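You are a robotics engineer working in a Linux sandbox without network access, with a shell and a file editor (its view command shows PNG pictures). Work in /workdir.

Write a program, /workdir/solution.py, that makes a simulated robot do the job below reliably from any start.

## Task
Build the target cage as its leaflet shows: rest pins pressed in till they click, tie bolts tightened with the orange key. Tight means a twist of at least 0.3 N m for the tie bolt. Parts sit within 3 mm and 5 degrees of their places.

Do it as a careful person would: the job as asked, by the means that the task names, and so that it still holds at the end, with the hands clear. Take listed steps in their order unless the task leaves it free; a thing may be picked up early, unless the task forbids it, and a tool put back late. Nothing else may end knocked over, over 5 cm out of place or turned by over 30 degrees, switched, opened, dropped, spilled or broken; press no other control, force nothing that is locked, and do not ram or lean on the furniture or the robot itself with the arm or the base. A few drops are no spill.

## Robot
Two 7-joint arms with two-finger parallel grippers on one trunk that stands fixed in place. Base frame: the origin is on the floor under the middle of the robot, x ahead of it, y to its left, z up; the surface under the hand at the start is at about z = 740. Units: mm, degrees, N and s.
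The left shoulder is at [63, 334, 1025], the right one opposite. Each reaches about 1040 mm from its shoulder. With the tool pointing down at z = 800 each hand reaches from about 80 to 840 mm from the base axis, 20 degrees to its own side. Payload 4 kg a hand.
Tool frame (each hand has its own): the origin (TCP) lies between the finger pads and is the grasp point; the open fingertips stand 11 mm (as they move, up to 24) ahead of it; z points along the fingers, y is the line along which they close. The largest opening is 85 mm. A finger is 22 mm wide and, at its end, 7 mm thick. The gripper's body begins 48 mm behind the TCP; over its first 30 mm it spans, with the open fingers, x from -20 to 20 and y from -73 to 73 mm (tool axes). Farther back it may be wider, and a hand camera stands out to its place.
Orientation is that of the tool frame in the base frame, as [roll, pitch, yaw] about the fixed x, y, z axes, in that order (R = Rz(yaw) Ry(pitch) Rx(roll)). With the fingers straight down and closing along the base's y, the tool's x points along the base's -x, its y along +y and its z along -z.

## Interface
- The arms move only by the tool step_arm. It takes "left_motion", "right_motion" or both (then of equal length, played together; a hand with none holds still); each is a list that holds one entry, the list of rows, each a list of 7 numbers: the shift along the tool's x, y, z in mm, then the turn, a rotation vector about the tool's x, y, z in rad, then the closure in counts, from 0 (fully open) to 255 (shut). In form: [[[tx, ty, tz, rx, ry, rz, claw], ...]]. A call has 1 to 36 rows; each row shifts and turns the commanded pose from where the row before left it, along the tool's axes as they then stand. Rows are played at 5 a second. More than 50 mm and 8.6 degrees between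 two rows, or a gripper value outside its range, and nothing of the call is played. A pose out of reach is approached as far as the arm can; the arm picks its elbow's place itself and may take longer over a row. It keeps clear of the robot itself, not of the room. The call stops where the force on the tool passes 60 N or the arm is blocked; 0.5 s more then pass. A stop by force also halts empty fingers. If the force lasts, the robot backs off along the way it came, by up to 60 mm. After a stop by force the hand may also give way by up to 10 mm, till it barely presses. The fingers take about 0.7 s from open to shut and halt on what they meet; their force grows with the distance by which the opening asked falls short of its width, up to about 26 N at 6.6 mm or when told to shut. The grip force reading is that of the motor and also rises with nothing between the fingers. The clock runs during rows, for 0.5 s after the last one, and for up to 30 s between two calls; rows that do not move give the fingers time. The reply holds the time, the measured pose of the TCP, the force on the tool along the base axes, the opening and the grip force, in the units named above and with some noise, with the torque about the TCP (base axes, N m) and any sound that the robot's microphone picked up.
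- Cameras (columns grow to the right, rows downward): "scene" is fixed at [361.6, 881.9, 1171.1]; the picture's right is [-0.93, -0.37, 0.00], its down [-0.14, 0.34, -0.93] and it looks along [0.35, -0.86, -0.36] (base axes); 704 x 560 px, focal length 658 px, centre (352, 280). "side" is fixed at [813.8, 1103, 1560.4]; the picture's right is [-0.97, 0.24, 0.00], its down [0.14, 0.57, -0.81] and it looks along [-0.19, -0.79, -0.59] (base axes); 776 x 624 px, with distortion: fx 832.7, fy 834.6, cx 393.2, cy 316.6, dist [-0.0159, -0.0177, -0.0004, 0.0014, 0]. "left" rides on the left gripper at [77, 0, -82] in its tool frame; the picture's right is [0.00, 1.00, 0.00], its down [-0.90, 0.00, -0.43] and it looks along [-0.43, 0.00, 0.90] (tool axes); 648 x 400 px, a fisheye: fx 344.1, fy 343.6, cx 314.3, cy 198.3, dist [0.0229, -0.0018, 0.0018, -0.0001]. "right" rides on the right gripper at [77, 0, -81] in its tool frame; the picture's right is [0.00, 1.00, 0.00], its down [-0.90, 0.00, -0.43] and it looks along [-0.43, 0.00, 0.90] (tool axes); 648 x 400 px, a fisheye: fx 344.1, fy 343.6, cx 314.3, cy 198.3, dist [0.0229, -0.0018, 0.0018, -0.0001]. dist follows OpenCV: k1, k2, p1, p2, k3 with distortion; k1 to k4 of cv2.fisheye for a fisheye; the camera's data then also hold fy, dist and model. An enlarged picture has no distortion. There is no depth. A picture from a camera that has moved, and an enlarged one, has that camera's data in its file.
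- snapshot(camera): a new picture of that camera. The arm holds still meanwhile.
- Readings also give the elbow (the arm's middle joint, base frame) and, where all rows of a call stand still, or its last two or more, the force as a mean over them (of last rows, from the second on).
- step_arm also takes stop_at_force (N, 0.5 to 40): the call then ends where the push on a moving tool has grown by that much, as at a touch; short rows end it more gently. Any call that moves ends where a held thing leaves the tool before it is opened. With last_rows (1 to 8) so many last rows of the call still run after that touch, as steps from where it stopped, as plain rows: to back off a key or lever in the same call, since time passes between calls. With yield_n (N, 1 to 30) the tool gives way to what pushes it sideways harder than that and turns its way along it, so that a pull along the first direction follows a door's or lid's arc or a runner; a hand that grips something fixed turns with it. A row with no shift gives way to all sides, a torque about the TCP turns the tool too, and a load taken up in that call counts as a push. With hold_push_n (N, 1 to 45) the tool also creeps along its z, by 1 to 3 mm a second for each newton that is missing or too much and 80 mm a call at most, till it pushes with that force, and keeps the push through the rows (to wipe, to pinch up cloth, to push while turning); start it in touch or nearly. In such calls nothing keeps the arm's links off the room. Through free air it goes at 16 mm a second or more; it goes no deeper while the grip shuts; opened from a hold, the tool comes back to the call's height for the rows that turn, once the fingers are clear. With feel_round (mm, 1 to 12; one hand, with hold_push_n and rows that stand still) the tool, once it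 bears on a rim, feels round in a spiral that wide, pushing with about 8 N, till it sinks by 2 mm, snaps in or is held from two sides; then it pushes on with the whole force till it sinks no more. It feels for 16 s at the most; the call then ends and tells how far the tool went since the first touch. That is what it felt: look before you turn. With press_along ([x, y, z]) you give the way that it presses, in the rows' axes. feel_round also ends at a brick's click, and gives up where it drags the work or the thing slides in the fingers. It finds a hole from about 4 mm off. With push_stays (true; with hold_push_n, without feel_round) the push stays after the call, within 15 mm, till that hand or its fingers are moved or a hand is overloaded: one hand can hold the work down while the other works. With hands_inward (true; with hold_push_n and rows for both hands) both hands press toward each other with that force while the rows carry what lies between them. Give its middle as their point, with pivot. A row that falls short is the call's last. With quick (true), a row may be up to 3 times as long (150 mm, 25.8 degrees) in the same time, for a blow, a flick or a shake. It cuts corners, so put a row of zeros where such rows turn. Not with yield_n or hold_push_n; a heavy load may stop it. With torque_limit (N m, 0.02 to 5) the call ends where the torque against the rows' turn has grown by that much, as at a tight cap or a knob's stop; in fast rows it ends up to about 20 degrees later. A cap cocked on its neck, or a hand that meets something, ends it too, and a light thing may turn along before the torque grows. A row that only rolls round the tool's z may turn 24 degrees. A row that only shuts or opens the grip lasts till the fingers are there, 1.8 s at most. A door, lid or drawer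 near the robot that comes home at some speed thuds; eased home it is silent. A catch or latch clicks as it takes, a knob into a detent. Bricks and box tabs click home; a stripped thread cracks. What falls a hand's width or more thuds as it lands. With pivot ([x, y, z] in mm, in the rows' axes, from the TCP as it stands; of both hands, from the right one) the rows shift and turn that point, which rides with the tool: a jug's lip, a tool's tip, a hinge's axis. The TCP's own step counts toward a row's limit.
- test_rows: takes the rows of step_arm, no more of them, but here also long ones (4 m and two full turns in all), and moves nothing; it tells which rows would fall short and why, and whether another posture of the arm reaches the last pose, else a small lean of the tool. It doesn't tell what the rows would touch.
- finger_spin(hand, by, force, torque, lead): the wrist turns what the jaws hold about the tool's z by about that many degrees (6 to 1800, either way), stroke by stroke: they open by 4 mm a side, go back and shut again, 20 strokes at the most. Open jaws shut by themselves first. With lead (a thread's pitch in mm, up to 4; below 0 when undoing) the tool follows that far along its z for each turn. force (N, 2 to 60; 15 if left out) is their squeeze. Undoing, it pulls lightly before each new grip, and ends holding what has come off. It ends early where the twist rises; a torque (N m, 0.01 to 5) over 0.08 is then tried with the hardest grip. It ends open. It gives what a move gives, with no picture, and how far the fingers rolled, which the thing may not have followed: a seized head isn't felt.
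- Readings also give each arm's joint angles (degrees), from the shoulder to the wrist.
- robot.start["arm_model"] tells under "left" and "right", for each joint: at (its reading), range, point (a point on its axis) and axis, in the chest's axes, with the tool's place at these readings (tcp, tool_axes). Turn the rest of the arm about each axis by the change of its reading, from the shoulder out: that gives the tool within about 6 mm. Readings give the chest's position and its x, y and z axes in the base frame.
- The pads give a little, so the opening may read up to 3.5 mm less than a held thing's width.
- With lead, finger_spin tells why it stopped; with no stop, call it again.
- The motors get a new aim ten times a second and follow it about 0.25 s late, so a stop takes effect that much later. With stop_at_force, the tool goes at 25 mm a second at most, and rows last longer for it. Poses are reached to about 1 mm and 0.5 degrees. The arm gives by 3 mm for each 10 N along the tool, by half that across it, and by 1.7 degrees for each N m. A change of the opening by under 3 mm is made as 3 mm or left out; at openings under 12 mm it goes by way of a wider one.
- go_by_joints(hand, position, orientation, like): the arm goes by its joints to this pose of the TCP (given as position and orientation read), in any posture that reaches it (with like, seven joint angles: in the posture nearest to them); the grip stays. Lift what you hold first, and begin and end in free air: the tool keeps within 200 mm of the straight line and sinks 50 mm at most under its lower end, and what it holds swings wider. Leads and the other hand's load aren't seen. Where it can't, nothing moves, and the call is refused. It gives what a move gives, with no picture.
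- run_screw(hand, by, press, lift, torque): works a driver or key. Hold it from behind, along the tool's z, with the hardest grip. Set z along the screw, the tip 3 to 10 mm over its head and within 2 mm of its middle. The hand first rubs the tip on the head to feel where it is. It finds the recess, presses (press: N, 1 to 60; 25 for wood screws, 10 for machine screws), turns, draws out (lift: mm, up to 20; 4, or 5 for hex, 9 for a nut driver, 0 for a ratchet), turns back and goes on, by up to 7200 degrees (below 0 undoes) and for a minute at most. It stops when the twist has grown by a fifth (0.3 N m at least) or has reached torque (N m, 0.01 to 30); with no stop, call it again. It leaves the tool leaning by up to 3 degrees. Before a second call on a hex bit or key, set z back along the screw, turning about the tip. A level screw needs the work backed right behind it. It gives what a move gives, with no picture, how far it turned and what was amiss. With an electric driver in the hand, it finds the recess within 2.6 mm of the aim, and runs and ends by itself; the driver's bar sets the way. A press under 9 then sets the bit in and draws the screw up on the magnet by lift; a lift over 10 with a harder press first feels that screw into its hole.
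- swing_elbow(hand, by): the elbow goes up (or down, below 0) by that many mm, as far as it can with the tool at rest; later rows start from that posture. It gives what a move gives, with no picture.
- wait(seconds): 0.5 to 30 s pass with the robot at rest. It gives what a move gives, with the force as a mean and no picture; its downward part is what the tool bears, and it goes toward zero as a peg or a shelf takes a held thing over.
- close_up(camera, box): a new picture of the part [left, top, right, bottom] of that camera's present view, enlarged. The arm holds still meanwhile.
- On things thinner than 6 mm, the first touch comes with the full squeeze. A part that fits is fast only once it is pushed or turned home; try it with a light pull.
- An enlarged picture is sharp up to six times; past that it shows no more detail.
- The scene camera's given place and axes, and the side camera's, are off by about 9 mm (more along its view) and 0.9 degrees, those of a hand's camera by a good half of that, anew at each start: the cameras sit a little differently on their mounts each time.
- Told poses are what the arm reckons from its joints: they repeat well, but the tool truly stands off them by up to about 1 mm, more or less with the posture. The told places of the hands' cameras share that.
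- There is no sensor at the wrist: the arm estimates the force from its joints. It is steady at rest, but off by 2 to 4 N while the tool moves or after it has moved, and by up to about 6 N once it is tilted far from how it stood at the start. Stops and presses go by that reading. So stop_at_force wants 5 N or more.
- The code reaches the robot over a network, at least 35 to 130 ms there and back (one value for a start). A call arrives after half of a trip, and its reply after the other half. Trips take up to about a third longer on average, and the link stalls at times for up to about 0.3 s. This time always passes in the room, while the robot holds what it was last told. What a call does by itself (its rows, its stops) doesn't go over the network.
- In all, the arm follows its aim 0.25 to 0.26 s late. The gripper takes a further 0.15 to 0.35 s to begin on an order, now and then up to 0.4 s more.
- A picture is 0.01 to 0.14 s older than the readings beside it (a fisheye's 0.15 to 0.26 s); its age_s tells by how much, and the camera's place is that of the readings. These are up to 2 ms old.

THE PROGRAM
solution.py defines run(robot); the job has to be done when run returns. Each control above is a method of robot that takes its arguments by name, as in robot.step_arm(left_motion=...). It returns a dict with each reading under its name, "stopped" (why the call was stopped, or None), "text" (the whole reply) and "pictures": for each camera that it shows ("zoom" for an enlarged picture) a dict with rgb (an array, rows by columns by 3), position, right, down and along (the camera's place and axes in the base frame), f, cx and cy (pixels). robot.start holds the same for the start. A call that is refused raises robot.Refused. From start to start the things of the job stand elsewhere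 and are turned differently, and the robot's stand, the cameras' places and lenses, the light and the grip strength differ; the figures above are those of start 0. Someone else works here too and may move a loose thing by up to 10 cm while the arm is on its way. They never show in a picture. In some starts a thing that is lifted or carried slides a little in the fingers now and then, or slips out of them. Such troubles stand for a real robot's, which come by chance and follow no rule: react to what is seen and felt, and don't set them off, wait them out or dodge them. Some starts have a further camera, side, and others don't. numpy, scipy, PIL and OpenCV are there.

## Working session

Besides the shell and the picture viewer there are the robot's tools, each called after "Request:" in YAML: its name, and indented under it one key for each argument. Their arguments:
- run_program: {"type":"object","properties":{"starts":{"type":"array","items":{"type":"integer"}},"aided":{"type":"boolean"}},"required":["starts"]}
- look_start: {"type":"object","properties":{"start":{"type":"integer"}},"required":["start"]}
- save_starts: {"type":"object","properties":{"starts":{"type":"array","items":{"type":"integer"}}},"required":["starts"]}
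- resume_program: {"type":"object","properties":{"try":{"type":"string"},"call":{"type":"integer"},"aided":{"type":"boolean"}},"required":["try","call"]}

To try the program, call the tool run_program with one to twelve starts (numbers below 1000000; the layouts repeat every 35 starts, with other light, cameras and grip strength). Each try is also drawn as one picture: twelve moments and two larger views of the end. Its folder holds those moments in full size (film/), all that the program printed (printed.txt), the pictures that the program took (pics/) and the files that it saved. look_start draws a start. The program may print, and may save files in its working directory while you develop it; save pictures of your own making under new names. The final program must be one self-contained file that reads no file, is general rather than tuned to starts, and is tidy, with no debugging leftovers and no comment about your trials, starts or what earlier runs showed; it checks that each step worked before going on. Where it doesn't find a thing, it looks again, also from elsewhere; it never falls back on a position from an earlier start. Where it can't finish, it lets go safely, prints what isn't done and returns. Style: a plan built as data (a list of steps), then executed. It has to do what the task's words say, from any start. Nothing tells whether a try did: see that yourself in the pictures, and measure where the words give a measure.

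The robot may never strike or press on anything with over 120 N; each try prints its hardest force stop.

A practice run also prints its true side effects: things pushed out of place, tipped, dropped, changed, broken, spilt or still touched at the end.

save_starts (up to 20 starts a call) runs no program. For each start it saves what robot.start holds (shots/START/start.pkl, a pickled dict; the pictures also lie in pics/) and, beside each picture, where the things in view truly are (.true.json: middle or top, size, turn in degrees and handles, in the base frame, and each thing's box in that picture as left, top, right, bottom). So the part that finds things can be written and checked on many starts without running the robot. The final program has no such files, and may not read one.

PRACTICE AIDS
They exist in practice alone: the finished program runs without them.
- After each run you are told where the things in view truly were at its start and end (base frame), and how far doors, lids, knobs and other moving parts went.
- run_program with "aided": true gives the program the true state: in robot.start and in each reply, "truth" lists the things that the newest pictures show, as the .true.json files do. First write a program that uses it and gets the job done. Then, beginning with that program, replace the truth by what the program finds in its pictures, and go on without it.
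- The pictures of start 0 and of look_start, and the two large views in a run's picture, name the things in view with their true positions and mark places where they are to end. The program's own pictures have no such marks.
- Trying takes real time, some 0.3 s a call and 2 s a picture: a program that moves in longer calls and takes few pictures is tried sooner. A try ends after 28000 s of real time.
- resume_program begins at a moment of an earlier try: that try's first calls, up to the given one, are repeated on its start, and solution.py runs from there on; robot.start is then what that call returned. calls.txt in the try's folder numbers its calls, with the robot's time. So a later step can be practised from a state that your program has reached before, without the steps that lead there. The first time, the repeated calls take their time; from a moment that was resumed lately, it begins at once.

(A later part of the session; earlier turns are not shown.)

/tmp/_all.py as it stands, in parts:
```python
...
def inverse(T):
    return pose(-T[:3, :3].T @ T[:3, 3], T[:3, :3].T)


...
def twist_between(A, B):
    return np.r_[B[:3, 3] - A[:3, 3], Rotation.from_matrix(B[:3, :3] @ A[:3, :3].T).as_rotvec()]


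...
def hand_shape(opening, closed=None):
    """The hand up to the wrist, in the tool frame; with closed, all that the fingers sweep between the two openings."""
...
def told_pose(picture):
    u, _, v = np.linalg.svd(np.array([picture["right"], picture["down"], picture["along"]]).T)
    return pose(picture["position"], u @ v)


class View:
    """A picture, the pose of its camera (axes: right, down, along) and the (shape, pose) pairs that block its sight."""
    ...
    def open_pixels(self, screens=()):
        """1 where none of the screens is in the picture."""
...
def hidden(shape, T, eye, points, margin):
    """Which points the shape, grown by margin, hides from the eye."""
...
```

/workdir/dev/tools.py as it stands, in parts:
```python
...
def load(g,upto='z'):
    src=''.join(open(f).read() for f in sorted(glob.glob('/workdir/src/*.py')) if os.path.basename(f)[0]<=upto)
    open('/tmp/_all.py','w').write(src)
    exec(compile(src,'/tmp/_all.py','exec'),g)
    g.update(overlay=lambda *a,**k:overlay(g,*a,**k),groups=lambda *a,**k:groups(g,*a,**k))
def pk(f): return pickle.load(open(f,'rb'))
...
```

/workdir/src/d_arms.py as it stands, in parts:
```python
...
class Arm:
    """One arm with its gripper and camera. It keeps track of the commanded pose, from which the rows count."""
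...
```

```bash
cd /workdir && cat src/d_arms.py src/e_bench.py src/f_routes.py
```

```text
# ---------------------------------------------------------------- arms

UPPER_ARM, FOREARM, HAND_LENGTH = 420.8, 314.4, 309.5
WIDE_OPEN, SHUT = 85, 0


def between(start, goal, step=45.0, swing=8.0, start_heading=None, goal_heading=None):
    """Evenly spaced tool poses that lead from start to goal."""
    a, b = tool_angles(start), tool_angles(goal)
    a[0] = a[0] if start_heading is None else start_heading
    b[0] = a[0] + wrap(b[0] - a[0]) if goal_heading is None else goal_heading
    count = max(1, int(np.ceil(max(distance(start, goal) / step, np.linalg.norm(b - a) / swing))))
    return [tool_pose(start[:3, 3] + s * (goal[:3, 3] - start[:3, 3]), *(a + s * (b - a)))
            for s in np.arange(1, count + 1) / count]


class Arm:
    """One arm with its gripper and camera. It keeps track of the commanded pose, from which the rows count."""

    def __init__(self, robot, name):
        self.robot, self.name, self.reading = robot, name, robot.start
        self.side = 1 if name == "left" else -1
        chest = pose(robot.start["chest position"], np.array(robot.start["chest axes"]).T)
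        self.shoulder = carry(chest, (63, 334 * self.side, 0))
        self.rest = tool_pose(carry(chest, (330, 480 * self.side, 55)), 30 * self.side)
        self.offset = np.zeros(3)
        self.aim, self.doubt, self.asked_opening = self.tool, 0.3, WIDE_OPEN
        self.fisheye = View(robot.start["pictures"][name])
        self.told_mount = inverse(self.tool) @ self.fisheye.pose
        self.mount = self.told_mount
        self.load = None

    @property
    def tool(self):
        axes = Rotation.from_euler("xyz", self.reading[self.name + "_orientation"], degrees=True).as_matrix()
        return pose(self.reading[self.name + "_position"] + self.offset, axes)

    @property
    def opening(self):
        return self.reading[self.name + "_grip_width"]

    @property
    def force(self):
        return np.array(self.reading.get(self.name + "_mean force", self.reading[self.name + "_force"]))

    def heading(self, T, present=False):
        """The heading of T, counted so that a turn between two of them stays within the wrist's range."""
        middle = azimuth(T[:3, 3] - self.shoulder) - present * self.side * self.reading[self.name + "_joint angles"][6]
        return middle + wrap(tool_angles(T)[0] - middle)

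    def strain(self, tools):
        """For each tool pose, 0 where the arm is at ease, more near its limits, infinite beyond them."""
        x, z = tools[..., :3, 0], tools[..., :3, 2]
        wrist = tools[..., :3, 3] - HAND_LENGTH * z
        reach, out = np.linalg.norm(wrist - self.shoulder, axis=-1), unit(wrist - self.shoulder)
        left = unit(np.cross(UP, out))
        drop = np.arccos(np.clip((FOREARM ** 2 + reach ** 2 - UPPER_ARM ** 2) / (2 * FOREARM * reach), -1, 1))[..., None]
        forearm = out * np.cos(drop) - np.cross(out, left) * np.sin(drop)
        top, bend = np.cross(forearm, left), angle_between(forearm, z)
        x = x - (forearm + z) * (np.sum(x * forearm, -1) / np.maximum(1 + np.sum(forearm * z, -1), 0.01))[..., None]
        twist = np.degrees(np.arctan2(np.sum(x * left, -1), np.sum(x * top, -1)))
        swivel = wrap(np.degrees(np.arctan2(np.sum(z * left, -1), -np.sum(z * top, -1))), 180) * np.minimum(bend / 30, 1)
        used = np.stack([(reach - 600) / 118, (400 - reach) / 110, (bend - 80) / 33, (np.abs(twist) - 50) / 100,
                         (np.abs(twist + swivel) - 80) / 82, (300 - np.linalg.norm(wrist[..., :2], axis=-1)) / 80])
        return np.where(used.max(0) > 1, np.inf, np.sum(np.maximum(used, 0) ** 3, 0))

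    def rows(self, start, poses):
        claw = 255.0 if self.asked_opening == SHUT else max(0.0, (WIDE_OPEN - self.asked_opening) / 0.334)
        steps = [inverse(a) @ b for a, b in zip([start, *poses], poses)]
        return [[*step[:3, 3], *Rotation.from_matrix(step[:3, :3]).as_rotvec(), claw] for step in steps]

    def can_follow(self, poses):
        keep = np.unique(np.linspace(0, len(poses) - 1, 36).round().astype(int))
        try:
            reply = self.robot.test_rows(**{self.name + "_motion": [self.rows(self.aim, [poses[k] for k in keep])]})
        except self.robot.Refused:
            return False
        return "every row is in reach" in reply["text"]

    def take_reading(self, reply, doubt):
        """After a call that leaves the commanded pose near the measured one."""
        self.reading = reply
        self.aim, self.doubt = self.tool, doubt
        return reply

    def play(self, poses, opening=None, **options):
        """Moves through the poses; True if nothing stopped it."""
        self.asked_opening = self.asked_opening if opening is None else opening
        for k in range(0, len(poses), 36):
            start, part = self.aim, poses[k:k + 36]
            self.reading = self.robot.step_arm(**{self.name + "_motion": [self.rows(start, part)]}, **options)
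            stop = self.reading["stopped"]
            if stop and "on the row's line" in stop and "stop_at_force" in options:
                self.aim = min((twisted(a, s * twist_between(a, b)) for a, b in zip([start, *part], part) for s in
                                np.linspace(0, 1, 31)), key=lambda T: distance(T, self.tool))
                self.doubt += 0.1
            elif stop:
                self.take_reading(self.reading, 0.3)
            if stop:
                return False
            self.aim = part[-1]
        return True

    def glide(self, poses, opening=None):
        """Moves through free air, stands still and squares the commanded pose with the measured one."""
        if not self.play([*poses, poses[-1], poses[-1]], opening):
            return False
        error = twist_between(self.aim, self.tool)
        if np.linalg.norm(error[:3]) > 2.5 or np.linalg.norm(error[3:]) > 0.02:
            self.take_reading(self.reading, 1.0)
            return False
        gain = self.doubt / (self.doubt + 1)
        self.aim, self.doubt = twisted(self.aim, gain * error), gain
        return True

    def grip(self, opening):
        self.play([self.aim], opening)
        return self.opening

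    def look(self, points=None):
        """A picture as the hand stands: enlarged to the points, if there are any and they fit into one."""
        box = None
        if points is not None:
            self.fisheye.pose = self.tool @ self.mount
            pixels = np.clip(self.fisheye.project(points), 0, self.fisheye.size)
            half = max(np.ptp(pixels, axis=0).max() / 2 + 10, 70)
            if half < 270:
                halves = np.minimum(half, self.fisheye.size / 2)
                middle = np.clip((pixels.min(0) + pixels.max(0)) / 2, halves, self.fisheye.size - halves)
                box = [int(k) for k in (*(middle - halves), *(middle + halves))]
        if box is None:
            picture = self.robot.snapshot(camera=self.name)["pictures"][self.name]
        else:
            picture = self.robot.close_up(camera=self.name, box=box)["pictures"]["zoom"]
        tool = pose(self.tool[:3, 3], told_pose(picture)[:3, :3] @ self.told_mount[:3, :3].T)
        return View(picture, tool @ self.mount, [(hand_shape(round(self.opening)), tool)])


# ---------------------------------------------------------------- what is known of the bench

@dataclass(eq=False)
class Kind:
    name: str
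    shape: Shape


PLATE, STAND = Kind("plate", plate_shape()), Kind("post stand", stand_shape())
RACK, LEAFLET = Kind("rack", rack_shape()), Kind("leaflet", leaflet_shape())
UNSEEN = Kind("room for what is not yet seen", Shape().block(500, 700, 0, 165).block(250, 700, 0, 300, (370, 0)).done())


@dataclass(eq=False)
class Thing:
    """Its pose counts from the thing that it sits in, if there is one."""
    kind: Kind
    local: np.ndarray
    holder: "Thing" = None

    @property
    def pose(self):
        return self.local if self.holder is None else self.holder.pose @ self.local

    @pose.setter
    def pose(self, T):
        self.local = T if self.holder is None else inverse(self.holder.pose) @ T

    @property
    def body(self):
        return self.kind.shape, self.pose


class Relief:
    """The height of the bench at each spot, with the things on it widened by each of three margins."""
    CELL, LOW, SIZE, MARGINS = 1.5, np.array([-450.0, -1275.0]), (1200, 1700), (2.0, 5.0, 12.0)

    def __init__(self, table, things):
        self.tops = np.full((len(self.MARGINS), *self.SIZE), table, np.float32)
        for thing in things:
            (row, column), patch = self.patch(thing.kind.shape, thing.pose.round(3).tobytes())
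            window = self.tops[:, row:row + patch.shape[1], column:column + patch.shape[2]]
            np.maximum(window, patch[:, :window.shape[1], :window.shape[2]], out=window)

    @classmethod
    def cells(cls, points):
        return np.clip((points[..., :2] - cls.LOW) / cls.CELL + 0.5, 0, np.array(cls.SIZE) - 1).astype(int)

    @classmethod
    @functools.lru_cache(200)
    def patch(cls, shape, pose_bytes):
        T = np.frombuffer(pose_bytes).reshape(4, 4)
        hull = carry(T, shape.hull)
        low, high = cls.cells(hull.min(0) - 15), cls.cells(hull.max(0) + 15) + 1
        spots = cls.LOW + cls.CELL * np.moveaxis(np.mgrid[low[0]:high[0], low[1]:high[1]], 0, -1)
        top = np.zeros(high - low, np.float32)
        for planes in shape.solids:
            planes = planes @ inverse(T)
            rise = np.where(np.abs(planes[:, 2]) < 1e-6, 1e-6, planes[:, 2])
            heights = -(spots @ planes[:, :2].T + planes[:, 3]) / rise
            roof, floor = heights[..., rise > 0].min(-1), heights[..., rise < 0].max(-1)
            top = np.maximum(top, np.where(roof > floor, roof, 0).astype(np.float32))
        sizes = [2 * round(margin / cls.CELL) + 1 for margin in cls.MARGINS]
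        return low, np.array([cv2.dilate(top, cv2.getStructuringElement(cv2.MORPH_ELLIPSE, (k, k))) for k in sizes])

    def height(self, points, grade):
        cells = self.cells(np.asarray(points))
        return self.tops[grade, cells[..., 0], cells[..., 1]]

    def gap(self, points, grade):
        """How far the points could sink."""
        return np.min(points[..., 2] - self.height(points, grade), -1)

    def room(self, points):
        """How many of the margins the points keep."""
        return sum(self.gap(points, grade) > 0.8 for grade in range(len(self.MARGINS)))


class Bench:
    def __init__(self):
        self.things, self.table = [], None

    def all(self, kind):
        return [thing for thing in self.things if thing.kind is kind]

    def the(self, kind):
        return next(iter(self.all(kind)), None)

    def add(self, kind, local, holder=None):
        self.things.append(Thing(kind, local, holder))
        return self.things[-1]

    def relief(self, without=(), more=()):
        return Relief(self.table, [thing for thing in self.things if thing not in without] + list(more))

    def screens(self, without=()):
        return [thing.body for thing in self.things if thing not in without and thing.kind is not UNSEEN]

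# ---------------------------------------------------------------- ways through the air

HEADROOM = 18.0


def hand_points(opening, closed=None):
    return hand_shape(round(opening), closed and round(closed)).skin(7.0)


def place_points(tools, points):
    tools = np.asarray(tools)
    return points @ np.swapaxes(tools[..., :3, :3], -1, -2) + tools[..., None, :3, 3]


def roof_over(heights):
    """The lowest arch, without dips, that lies over all the heights."""
    steps = np.arange(len(heights))
    corners = [0]
    while corners[-1] < len(heights) - 1:
        k = corners[-1]
        corners.append(k + 1 + int(np.argmax((heights[k + 1:] - heights[k]) / (steps[k + 1:] - k))))
    return np.interp(steps, corners, heights[corners])


def thinned(poses, step=45.0, swing=8.2):
    """As few of the poses as the length of a row allows; the first one is where the tool stands."""
    kept = [poses[0]]
    for here, following in zip(poses[1:], poses[2:]):
        twist = twist_between(kept[-1], following)
        if np.linalg.norm(twist[:3]) > step or np.degrees(np.linalg.norm(twist[3:])) > swing:
            kept.append(here)
    return kept[1:] + [poses[-1]]


def route(arm, start, goal, relief, points, floor=0.0):
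    """(cost, poses): straight up, over everything with no point under floor, and straight down; None if there is none."""
    first, last = arm.heading(start, present=start is arm.aim), arm.heading(goal)
    half_way = tool_pose((start[:3, 3] + goal[:3, 3]) / 2, (first + last) / 2, (tool_angles(start)[1] + tool_angles(goal)[1]) / 2)
    inward = level(azimuth(arm.shoulder - half_way[:3, 3]))
    best = None
    for pull in (0, 70, 150, 250):
        via = shifted(half_way, inward * pull)
        legs = np.array([start, *between(start, via, 11, 2, first, (first + last) / 2),
                         *between(via, goal, 11, 2, (first + last) / 2, last)])
        swept = place_points(legs, points)
        lifted = floor - swept[..., 2].min(-1)
        for grade, extra in ((2, 0.0), (1, 1.5), (0, 5.0)):
            arch = legs.copy()
            arch[:, 2, 3] = roof_over(legs[:, 2, 3] + np.maximum(np.maximum(HEADROOM - relief.gap(swept, grade), lifted), 0))
            arch = [T for a, b in zip(arch, arch[1:]) for T in between(a, b, 22, 4)]
            top = raised(start, max(0.0, arch[0][2, 3] - start[2, 3]))
            up, down = between(start, top, 40), between(arch[-1], goal, 40)
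            length = sum(distance(a, b) for a, b in zip([start, *up, *arch, *down], [*up, *arch, *down]))
            strains = arm.strain(np.array([start, *arch, *down]))
            cost = length / 300 + extra + strains[min(np.isfinite(strains).argmax() + 1, len(arch)):].max()
            if np.isfinite(cost) and (best is None or cost < best[0]):
                pause = [top] * (distance(start, top) > 5), [arch[-1]] * 2 * (distance(arch[-1], goal) > 5)
                best = cost, (up + pause[0]) * bool(pause[0]) + thinned([top, *arch]) + pause[1] + down
        if best and best[0] < distance(start, goal) / 300 + 2:
            break
    return best


def vantages(arm, point, turns, tilts, span, relief, screens=()):
    """Tool poses, best first, from which the hand's camera sees the point from about span away."""
    outward, options, costs = azimuth(point - arm.shoulder), [], []
    for (i, by), (j, tilt), side, up, far in itertools.product(enumerate(turns), enumerate(tilts), (0, -15, 15, -30, 30),
                                                               (8, -4, 20), (1.0, 1.2, 1.45)):
        axes = tool_pose((0, 0, 0), outward + by, tilt)
        camera = axes @ arm.mount
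        sight = camera[:3, :3] @ unit([np.tan(np.radians(side)), -np.tan(np.radians(up)), 1])
        options.append(shifted(axes, point - span * far * sight - camera[:3, 3]))
        costs.append(0.15 * (i + j) + (side / 35) ** 2 + ((up - 8) / 25) ** 2 + 2 * (far - 1))
    costs = costs + arm.strain(np.array(options))
    for k in np.argsort(costs)[:np.isfinite(costs).sum()]:
        eye = (options[k] @ arm.mount)[:3, 3]
        if relief.gap(carry(options[k], hand_points(arm.asked_opening)), 2) > HEADROOM and \
                not any(hidden(shape, T, eye, point[None], 3.0)[0] for shape, T in screens):
            yield options[k]
```

```bash
cd /workdir && cat dev/e7.py dev/tools.py dev/lay.py dev/mock0.py dev/mont.py
```

```text
import pickle,time
PLATE_PATTERN=[(GREY,14,[circle(7)+h for h in CORNER_HOLES]),(GREY,14,[circle(3.5)+h for h in PIN_HOLES]),(WARM,14,[rectangle(50,2)+(0,-49)])]
def run(robot):
    bench=Bench(); arms=[Arm(robot,n) for n in ('right','left')]; t0=time.time(); LOG=[]
    for c in ('right','left','side','scene'):
        if c not in robot.start['pictures']: continue
        v=View(robot.start['pictures'][c]); sc,T=Chart([v],(600,0),700,cell=3).peaks(PLATE_PATTERN,740,range(0,360,5),1)[0]
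        f=fit_shape(PLATE.shape,raised(T,14),[v],spread(5,10,1,3),5)
        if f.support>.6: break
    print(c,round(f.support,2),f.pose[:3,3].round(1),round(time.time()-t0,1))
    plate=bench.add(PLATE,upright((*f.pose[:2,3],754),yaw_of(f.pose))); bench.table=740.
    out=azimuth(plate.pose[:3,3]); F=upright((*plate.pose[:2,3],740),out); bench.add(UNSEEN,F); relief=bench.relief()
    def go(arm,goals):
        for goal in itertools.islice(goals,6):
            r=route(arm,arm.aim,goal,relief,hand_points(85))
            if r and arm.can_follow(r[1]):
                ok=arm.glide(r[1])
                if not ok: print('glide failed',arm.reading['stopped'],twist_between(goal,arm.tool).round(2))
                return ok
            print('no route' if not r else 'cannot follow',goal[:3,3].round(),tool_angles(goal).round())
        print('none')
    V0=View.__init__
    def init(self,picture,camera=None,screens=()):
        V0(self,picture,camera,screens); self.picture=picture
    View.__init__=init
    def keep(arm,view,tag): LOG.append(dict(arm=arm.name,tag=tag,picture=view.picture,tool=view.screens[0][1]@np.eye(4),offset=arm.offset,read={k:v for k,v in arm.reading.items() if k.startswith(arm.name)}))
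    go(arms[1],[arms[1].rest])
    for arm in arms:
        if np.linalg.norm((plate.pose[:3,3]-arm.shoulder)[:2])>900: continue
        views=[];guesses=[]
        for turns,tilts in (((-80,-60,-40),(25,15,35)),((0,15,-15),(55,48)),((80,60,40),(25,15,35)),((30,10,-10),(0,10,20)),((-30,-10),(35,25))):
            if not go(arm,vantages(arm,plate.pose[:3,3],turns,tilts,300,relief)): continue
            v=arm.look(plate.kind.shape.hull@plate.pose[:3,:3].T*1.15+plate.pose[:3,3]); keep(arm,v,'cal')
            sc,T=Chart([v],plate.pose[:2,3],130).peaks(PLATE_PATTERN,740,yaw_of(plate.pose)+np.arange(-8,9,2),1)[0]
            f=fit_shape(PLATE.shape,raised(T,14),[v],spread(5,10,1,3),4)
            if f.support>.6: views.append(v); guesses.append(f.pose)
            else: print('bad',f.support)
            keep(arm,arm.look(),'wide')
        corr,P,dbt=seat_camera(views,PLATE.shape,guesses,spread(30,30,.15,10))
        print(arm.name,'corr',corr[:3,3].round(1),np.degrees(twist_between(np.eye(4),corr)[3:]).round(2),'plate',P[:3,3].round(2),round(yaw_of(P),2),round(lean(P),2),'doubt',round(dbt,2),arm.reading['t'])
        plate.pose=upright(P[:3,3],yaw_of(P))
        spots=[(-170,-170),(20,-220)] if arm.name=='right' else [(-180,120),(-100,260),(120,280)]
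        if arm.name=='right' and np.linalg.norm((plate.pose[:3,3]-arms[1].shoulder)[:2])>900: spots+=[(-180,120),(-100,260),(120,280)]
        for sp in spots:
            if go(arm,vantages(arm,carry(F,(*sp,20)),(0,-25,25),(25,35,45,55),330,relief)): keep(arm,arm.look(),'wide')
        go(arm,[arm.rest])
    pickle.dump(LOG,open('log.pkl','wb')); print('end',arm.reading['t'],round(time.time()-t0))
import glob,pickle,sys,os
import numpy as np, cv2
sys.path.insert(0,'/workdir/dev')
from mont import mont
np.set_printoptions(precision=2,suppress=True,linewidth=170)
def load(g,upto='z'):
    src=''.join(open(f).read() for f in sorted(glob.glob('/workdir/src/*.py')) if os.path.basename(f)[0]<=upto)
    open('/tmp/_all.py','w').write(src)
    exec(compile(src,'/tmp/_all.py','exec'),g)
    g.update(overlay=lambda *a,**k:overlay(g,*a,**k),groups=lambda *a,**k:groups(g,*a,**k))
def pk(f): return pickle.load(open(f,'rb'))
def overlay(g,view,items,screens=(),scale=1,im=None):
    if im is None:
        im=np.ascontiguousarray(view.rgb[...,::-1].astype(np.uint8))
        if scale!=1: im=cv2.resize(im,None,fx=scale,fy=scale,interpolation=cv2.INTER_CUBIC)
    for shape,T in items:
        idx=g['visible_edges'](shape,T,view,screens)
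        if len(idx)<1: continue
        m=g['match_edges'](shape,T,view,idx,.6); e,_=g['misfit'](shape,T,m)
        uv=(view.project(g['carry'](T,shape.point[idx]))+.5)*scale-.5
        for p,ok in zip(uv,m.found&(abs(e)<max(.3,1.2*m.pixel))):
            cv2.circle(im,(int(p[0]*16),int(p[1]*16)),18,(0,255,0) if ok else (0,0,255),-1,cv2.LINE_AA,4)
    return im
def groups(g,shape,T,view,reach=.8,screens=()):
    idx=g['visible_edges'](shape,T,view,screens); m=g['match_edges'](shape,T,view,idx,reach); e,_=g['misfit'](shape,T,m)
    out={}
    for k in np.unique(shape.group[idx]):
        s=(shape.group[idx]==k)&m.found
        if s.sum()>3: out[int(k)]=(round(float(-np.median(e[s])),2),int(s.sum()))
    return out
from tools import *
load(globals(),'c')
import json
def things(n):
    out={}
    for c in ('scene','side','left','right'):
        f=f'/workdir/shots/{n}/pics/000_{c}.true.json'
        if os.path.exists(f):
            for t in json.load(open(f))['things']: out[(t['name'],tuple(t['centre']))]=t
    return list(out.values())
if __name__=='__main__':
    ims=[]
    for n in range(35):
        im=np.full((300,330,3),255,np.uint8); sc=0.28
        px=lambda p:(int(165-p[1]*sc-(30 if n in(12,34) else -15)),int(290-p[0]*sc))
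        for t in things(n):
            c=np.array(t['centre']); s=t['size']
            if 'post' in t['name']:
                cv2.circle(im,px(c),4,(0,0,0) if t['tilt']<5 and c[2]<772 else (0,0,255) if t['tilt']>80 else (255,0,0),-1)
            elif 'bolt' in t['name']: cv2.circle(im,px(c),3,(0,160,0),-1)
            else:
                P=carry(upright(c,t['yaw']),np.c_[rectangle(s[0]/2,s[1]/2),np.zeros(4)])
                cv2.polylines(im,[np.array([px(p) for p in P])],True,(100,100,100),1)
        for y in (334,-334): cv2.circle(im,px((63,y)),4,(255,0,255),-1); cv2.circle(im,px((63,y)),int(690*sc),(255,200,255),1)
        cv2.putText(im,str(n),(5,20),0,.7,(0,0,255),2); cv2.rectangle(im,(0,0),(329,299),(0,0,0),1); ims.append(im)
    mont(ims,'/workdir/v/a.png',7,0.8)
from tools import *
import types
src=open('/workdir/solution.py').read(); g={}; exec(compile(src,'sol','exec'),g); globals().update({k:v for k,v in g.items() if not k.startswith('__')})
import time
for n in (0,12,26):
    s=pk(f'../shots/{n}/start.pkl'); robot=types.SimpleNamespace(start=s)
    import lay
    P=[t for t in lay.things(n) if 'plate' in t['name']][0]; c=np.array([*P['centre'][:2],754.])
    b=Bench(); b.table=740; b.add(UNSEEN,upright((*c[:2],740),azimuth(c))); t=time.time(); rel=b.relief(); print('relief',time.time()-t)
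    for name in ('right','left'):
        arm=Arm(robot,name); here=arm.aim
        for turns,tilts in (((-80,-60,-40),(25,15,35)),((0,15,-15),(55,48)),((80,60,40),(25,15,35)),((30,10,-10),(0,10,20)),((-30,-10),(35,25))):
            t=time.time(); G=next(vantages(arm,c,turns,tilts,300,rel),None)
            if G is None: print('none'); continue
            t1=time.time(); r=route(arm,here,G,rel,hand_points(85)); 
            print(n,name,G[:3,3].round(),tool_angles(G).round(),arm.strain(G).round(2),r and (round(r[0],2),len(r[1]),max(distance(a,b) for a,b in zip([here]+r[1],r[1]))//1),round(t1-t,2),round(time.time()-t1,2)); here=G
import sys,cv2,numpy as np
def mont(files,out,cols,scale=1.0):
    ims=[cv2.imread(f) if isinstance(f,str) else f for f in files]
    h=max(i.shape[0] for i in ims);w=max(i.shape[1] for i in ims)
    rows=(len(ims)+cols-1)//cols
    M=np.zeros((rows*h,cols*w,3),np.uint8)
    for k,i in enumerate(ims):
        i=i.copy()
        if isinstance(files[k],str): cv2.putText(i,'/'.join(files[k].split('/')[-3:]),(4,14),0,0.45,(0,0,255),1)
        M[k//cols*h:k//cols*h+i.shape[0],k%cols*w:k%cols*w+i.shape[1]]=i
    if scale!=1: M=cv2.resize(M,None,fx=scale,fy=scale,interpolation=cv2.INTER_AREA if scale<1 else cv2.INTER_CUBIC)
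    cv2.imwrite(out,M)
if __name__=='__main__':
    mont(sys.argv[4:],sys.argv[1],int(sys.argv[2]),float(sys.argv[3]))
```

View /workdir/start0/pics/000_side.png

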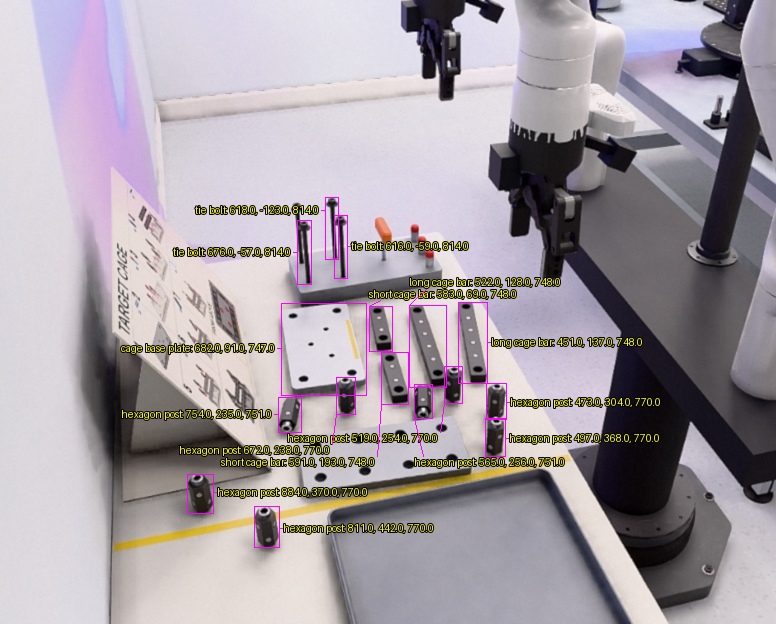

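```bash
cd /workdir && ls runs/014_start2 runs/014_start2/pics && cat runs/014_start2/pics/*zoom.json | head -c 1500; echo; cat runs/014_start2/pics/003_right.json 2>/dev/null | head -c 800; cat runs/014_start2/calls.txt | head -30 | cut -c1-200; cd dev && python lay.py
```

```text
runs/014_start2:
calls.txt
film
film.png
pics
printed.txt
solution.py

runs/014_start2/pics:
000_left.json
000_left.png
000_right.json
000_right.png
000_scene.json
000_scene.png
000_side.json
000_side.png
007_zoom.json
007_zoom.png
008_right.json
008_right.png
011_zoom.json
011_zoom.png
012_right.json
012_right.png
016_zoom.json
016_zoom.png
017_right.json
017_right.png
020_zoom.json
020_zoom.png
021_right.json
021_right.png
025_zoom.json
025_zoom.png
026_right.json
026_right.png
{"position": [632.6, -1.9, 1050.9], "right": [-0.5377, -0.8432, -0.0048], "down": [-0.8432, 0.5376, 0.0077], "along": [-0.0039, 0.0082, -1.0], "f": 634.5, "cx": 324.7, "cy": 427.6, "age_s": 0.226}{"position": [565.4, -75.7, 1094.5], "right": [0.4568, -0.8896, 0.0015], "down": [-0.8217, -0.4225, -0.3825], "along": [0.3409, 0.1736, -0.9239], "f": 775.2, "cx": 330.2, "cy": 241.6, "age_s": 0.225}{"position": [666.6, -62.6, 1051.0], "right": [0.999, -0.0448, -0.0014], "down": [-0.0448, -0.999, 0.0056], "along": [-0.0017, -0.0056, -1.0], "f": 682.9, "cx": 316.8, "cy": 430.2, "age_s": 0.253}{"position": [688.2, 9.8, 1051.1], "right": [0.8413, -0.5406, 0.0023], "down": [-0.5213, -0.81, 0.2686], "along": [-0.1433, -0.2271, -0.9632], "f": 633.6, "cx": 334.7, "cy": 448.2, "age_s": 0.233}{"position": [627.8, -21.5, 1051.6], "right": [-0.0477, -0.9989, -0.0046], "down": [-0.9988, 0.0477, 0.0087], "along": [-0.0084, 0.005, -1.0], "f": 674.6, "cx": 316.9, "cy": 435.7, "age_s": 0.249}
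1 3.3 s test_rows
2 9.8 s step_arm
3 10.0 s test_rows
4 16.5 s step_arm
5 16.6 s close_up
6 16.8 s snapshot
7 16.9 s test_rows
8 19.9 s step_arm
9 20.0 s close_up
10 20.1 s snapshot
11 20.2 s test_rows
12 24.1 s step_arm
13 24.1 s close_up
14 24.3 s snapshot
15 24.6 s test_rows
16 26.7 s step_arm
17 26.8 s close_up
18 26.9 s snapshot
19 27.0 s test_rows
20 30.1 s step_arm
21 30.2 s close_up
22 30.4 s snapshot
```

View /workdir/v/a.png

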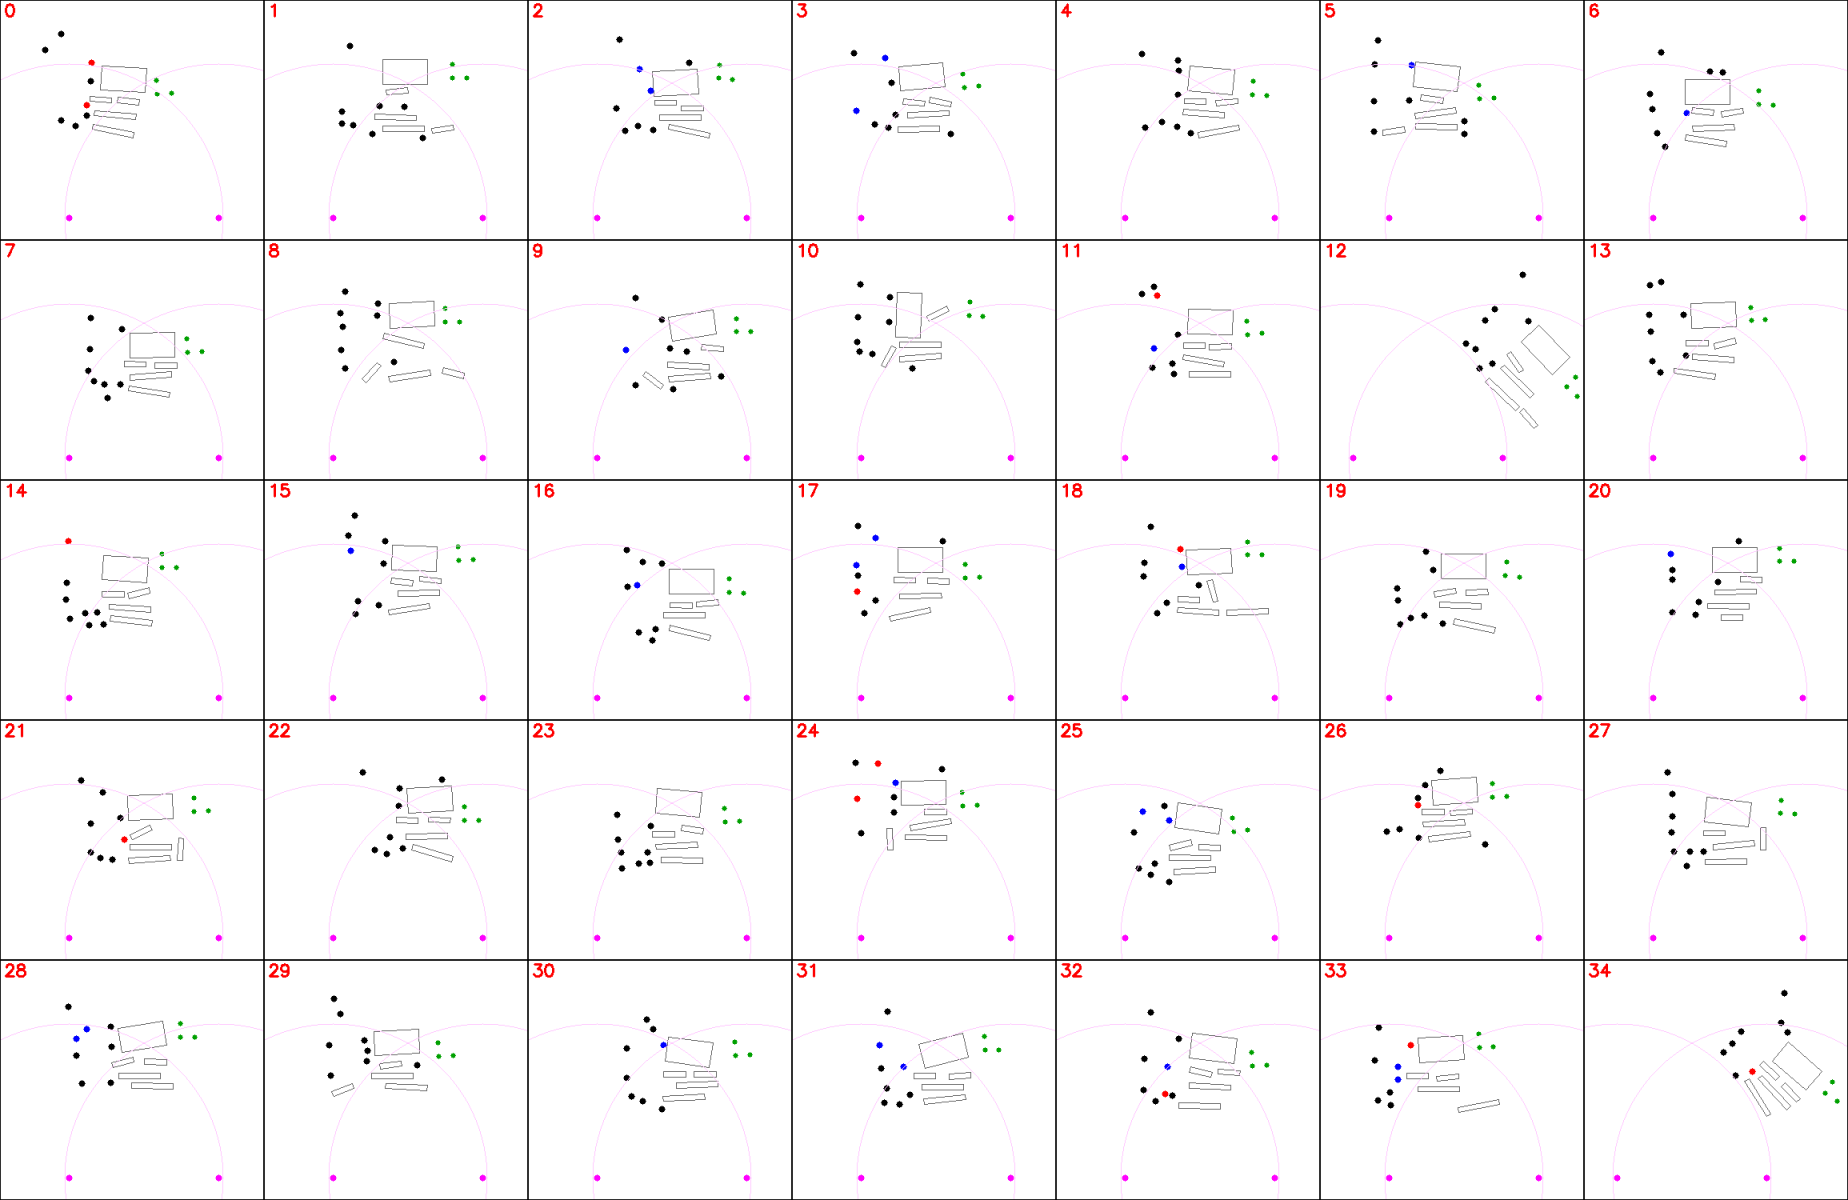

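```bash
cd /workdir && python dev/mont.py v/b.png 4 0.62 runs/014_start2/pics/0{07,11,16,20}_zoom.png runs/014_start2/pics/0{08,12,17,21}_right.png runs/014_start24/pics/*_right.png && cat runs/014_start2/pics/008_right.json; cat runs/014_start2/printed.txt | tail -30 | cut -c1-600
```

```text
{"position": [632.6, -1.9, 1050.9], "right": [-0.5376, -0.8432, -0.0049], "down": [-0.8432, 0.5376, 0.0078], "along": [-0.004, 0.0083, -1.0], "f": 344.1, "cx": 314.3, "cy": 198.3, "fy": 343.6, "dist": [0.0229, -0.0018, 0.0018, -0.0001], "model": "fisheye", "age_s": 0.24}right 0.97 [668.2 -21.4 752. ] 5.2
bad 0.0
bad 0.0
bad 0.0
bad 0.0
bad 0.0
Traceback (most recent call last):
  File "solution.py", line 967, in run
    corr,P,dbt=seat_camera(views,PLATE.shape,guesses,spread(30,30,.15,10))
               ~~~~~~~~~~~^^^^^^^^^^^^^^^^^^^^^^^^^^^^^^^^^^^^^^^^^^^^^^^^
  File "solution.py", line 542, in seat_camera
    thing, correction = guesses[0], np.zeros(6)
                        ~~~~~~~^^^
IndexError: list index out of range
```

View /workdir/v/b.png

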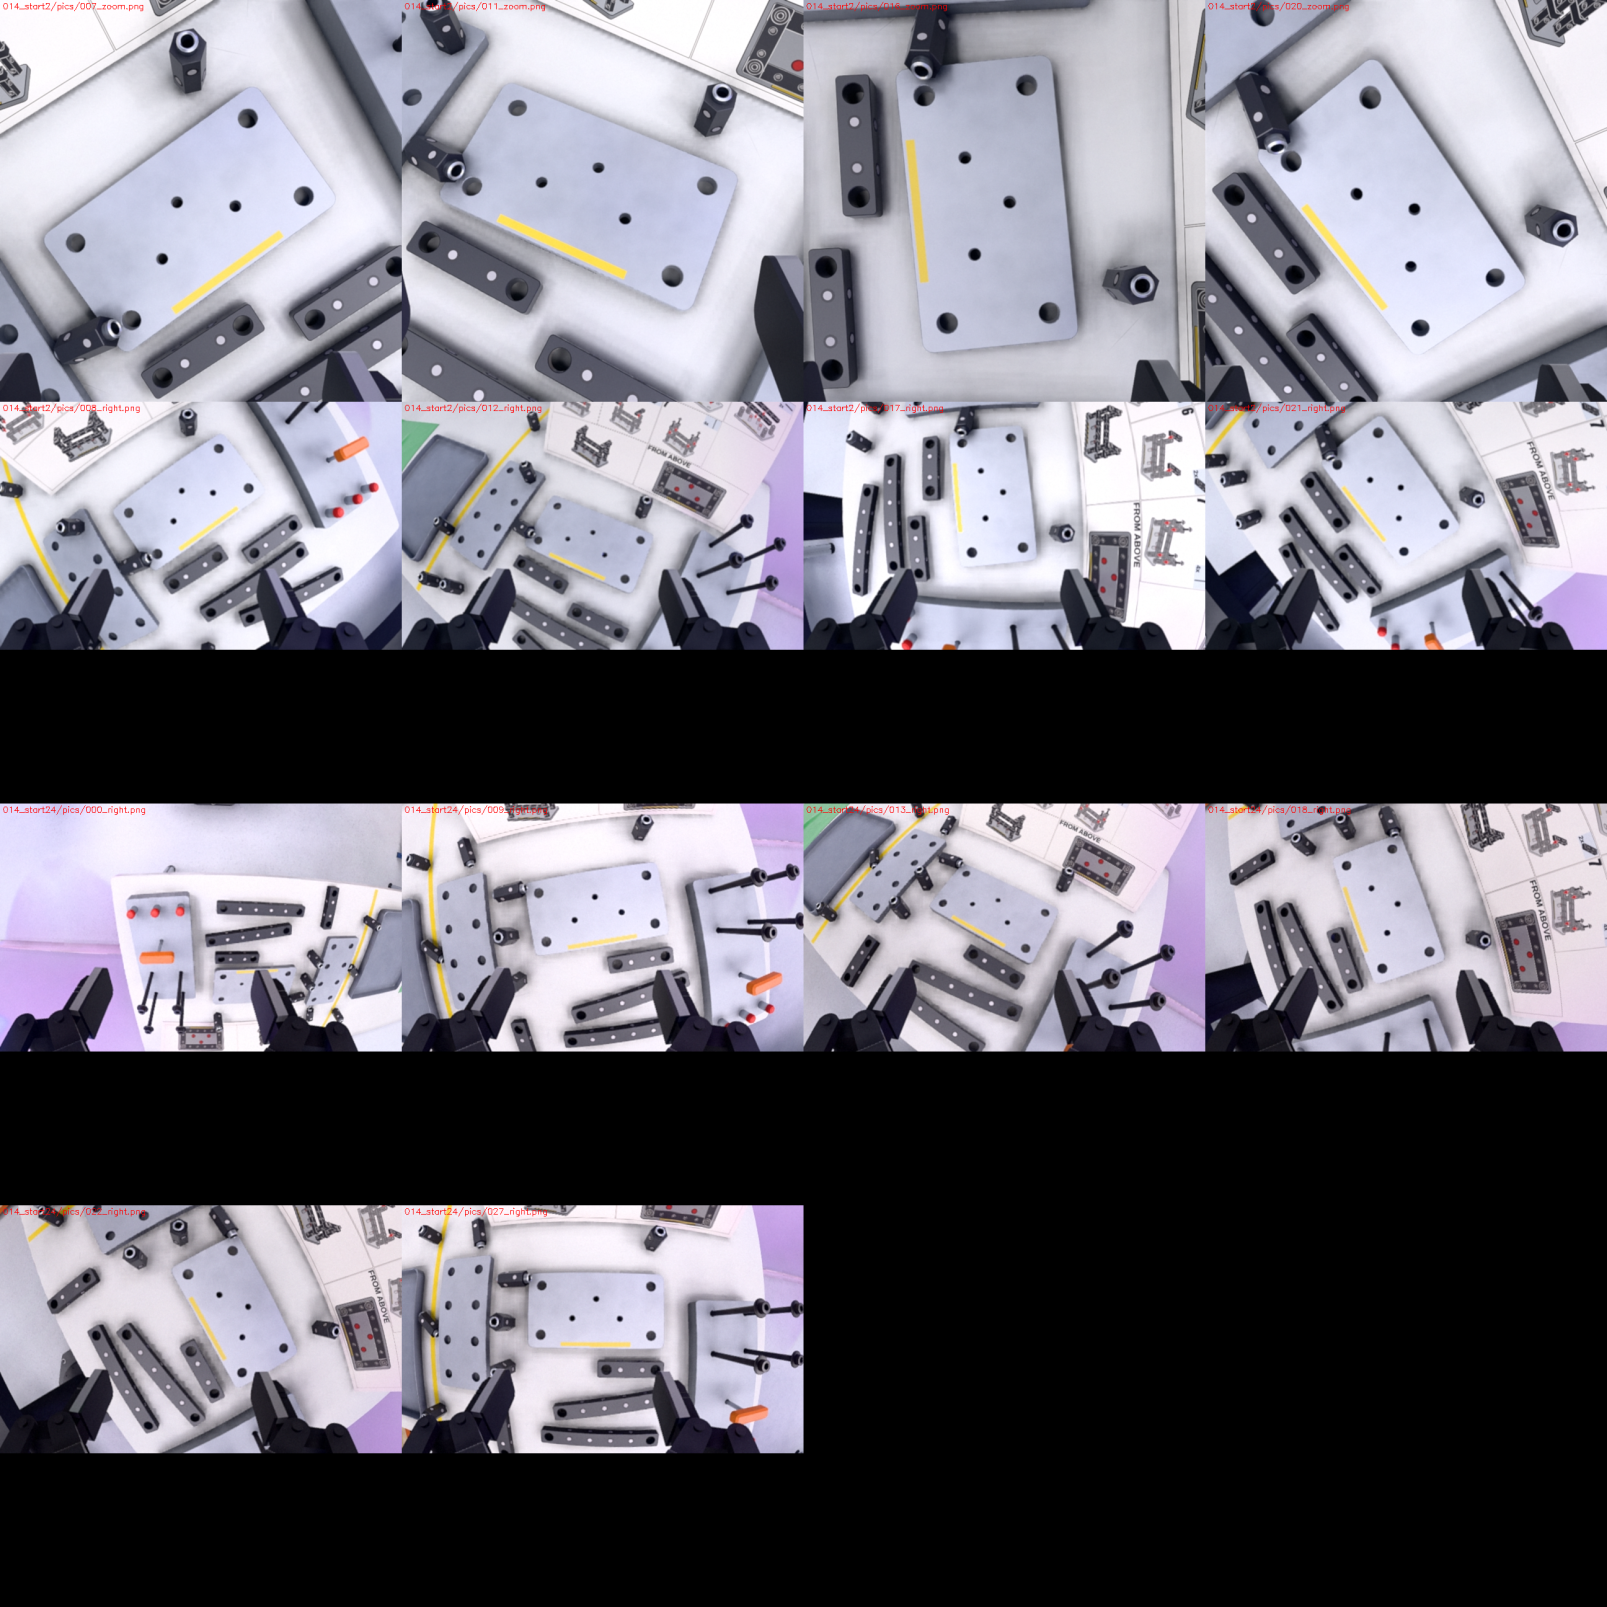

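```bash
cd /workdir && for k in 007_zoom 008_right 011_zoom 012_right 016_zoom 017_right 020_zoom 021_right; do cat runs/014_start2/pics/$k.json | cut -c1-200; echo; done; python -c "
import cv2;print(cv2.imread('runs/014_start2/pics/007_zoom.png').shape)"
```

```text
{"position": [632.6, -1.9, 1050.9], "right": [-0.5377, -0.8432, -0.0048], "down": [-0.8432, 0.5376, 0.0077], "along": [-0.0039, 0.0082, -1.0], "f": 634.5, "cx": 324.7, "cy": 427.6, "age_s": 0.226}

{"position": [632.6, -1.9, 1050.9], "right": [-0.5376, -0.8432, -0.0049], "down": [-0.8432, 0.5376, 0.0078], "along": [-0.004, 0.0083, -1.0], "f": 344.1, "cx": 314.3, "cy": 198.3, "fy": 343.6, "dist":

{"position": [565.4, -75.7, 1094.5], "right": [0.4568, -0.8896, 0.0015], "down": [-0.8217, -0.4225, -0.3825], "along": [0.3409, 0.1736, -0.9239], "f": 775.2, "cx": 330.2, "cy": 241.6, "age_s": 0.225}

{"position": [565.4, -75.7, 1094.5], "right": [0.4567, -0.8896, 0.0015], "down": [-0.8217, -0.4225, -0.3825], "along": [0.3409, 0.1735, -0.924], "f": 344.1, "cx": 314.3, "cy": 198.3, "fy": 343.6, "dis

{"position": [666.6, -62.6, 1051.0], "right": [0.999, -0.0448, -0.0014], "down": [-0.0448, -0.999, 0.0056], "along": [-0.0017, -0.0056, -1.0], "f": 682.9, "cx": 316.8, "cy": 430.2, "age_s": 0.253}

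{"position": [666.5, -62.6, 1050.9], "right": [0.999, -0.0448, -0.0015], "down": [-0.0448, -0.999, 0.0056], "along": [-0.0018, -0.0055, -1.0], "f": 344.1, "cx": 314.3, "cy": 198.3, "fy": 343.6, "dist"

{"position": [688.2, 9.8, 1051.1], "right": [0.8413, -0.5406, 0.0023], "down": [-0.5213, -0.81, 0.2686], "along": [-0.1433, -0.2271, -0.9632], "f": 633.6, "cx": 334.7, "cy": 448.2, "age_s": 0.233}

{"position": [688.2, 9.8, 1051.2], "right": [0.8413, -0.5405, 0.0023], "down": [-0.5212, -0.8101, 0.2684], "along": [-0.1432, -0.227, -0.9633], "f": 344.1, "cx": 314.3, "cy": 198.3, "fy": 343.6, "dist

(648, 648, 3)
```

```bash
cd /workdir/dev && cat > t4.py <<'E'
from tools import *
load(globals(),'f')
import json,types,time
from PIL import Image
def pic(f):
    d=json.load(open(f[:-4]+'.json')); d['rgb']=np.array(Image.open(f).convert('RGB')); return d
mx=0
for d in sorted(glob.glob('../runs/014_start*')):
    Z=sorted(glob.glob(d+'/pics/*_zoom.png'))
    for z in Z:
        n=int(os.path.basename(z)[:3]); a=pic(z); b=pic(d+'/pics/%03d_right.png'%(n+1))
        mx=max(mx,np.degrees(np.linalg.norm(twist_between(told_pose(a),told_pose(b))[3:])))
print('max axes diff',mx)
s=pk('../shots/2/start.pkl'); arm=Arm(types.SimpleNamespace(start=s),'right')
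a=pic('../runs/014_start2/pics/007_zoom.png'); tool=told_pose(a)@inverse(arm.told_mount)
v=View(a,None,[(hand_shape(85),tool)])
pts=np.array([[668.,-21,754]])
print(arm.told_mount, hidden(hand_shape(85),tool,v.eye,pts,.5), v.open_pixels().mean())
E
python t4.py
```

```text
Traceback (most recent call last):
  File "/workdir/dev/t4.py", line 11, in <module>
    n=int(os.path.basename(z)[:3]); a=pic(z); b=pic(d+'/pics/%03d_right.png'%(n+1))
                                                ~~~^^^^^^^^^^^^^^^^^^^^^^^^^^^^^^^^
  File "/workdir/dev/t4.py", line 6, in pic
    d=json.load(open(f[:-4]+'.json')); d['rgb']=np.array(Image.open(f).convert('RGB')); return d
                ~~~~^^^^^^^^^^^^^^^^
FileNotFoundError: [Errno 2] No such file or directory: '../runs/014_start28/pics/025_right.json'
```

```bash
cd /workdir/dev && ls ../runs/014_start28/pics | tr '\n' ' '; sed -i "s|n=int(os.path.basename(z)\[:3\]); a=pic(z);|n=int(os.path.basename(z)[:3])\n        if not os.path.exists(d+'/pics/%03d_right.png'%(n+1)): continue\n        a=pic(z);|" t4.py && python t4.py
```

```text
000_left.json 000_left.png 000_right.json 000_right.png 000_scene.json 000_scene.png 000_side.json 000_side.png 007_zoom.json 007_zoom.png 008_right.json 008_right.png 011_zoom.json 011_zoom.png 012_right.json 012_right.png 016_zoom.json 016_zoom.png 017_right.json 017_right.png 020_zoom.json 020_zoom.png 021_right.json 021_right.png 024_zoom.json 024_zoom.png 026_right.json 026_right.png max axes diff 0.013112250913573379
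[[ -0.    -0.9   -0.43  77.56]
 [  1.    -0.     0.    -1.  ]
 [ -0.    -0.43   0.9  -81.54]
 [  0.     0.     0.     1.  ]] [ True] 0.95682585
```

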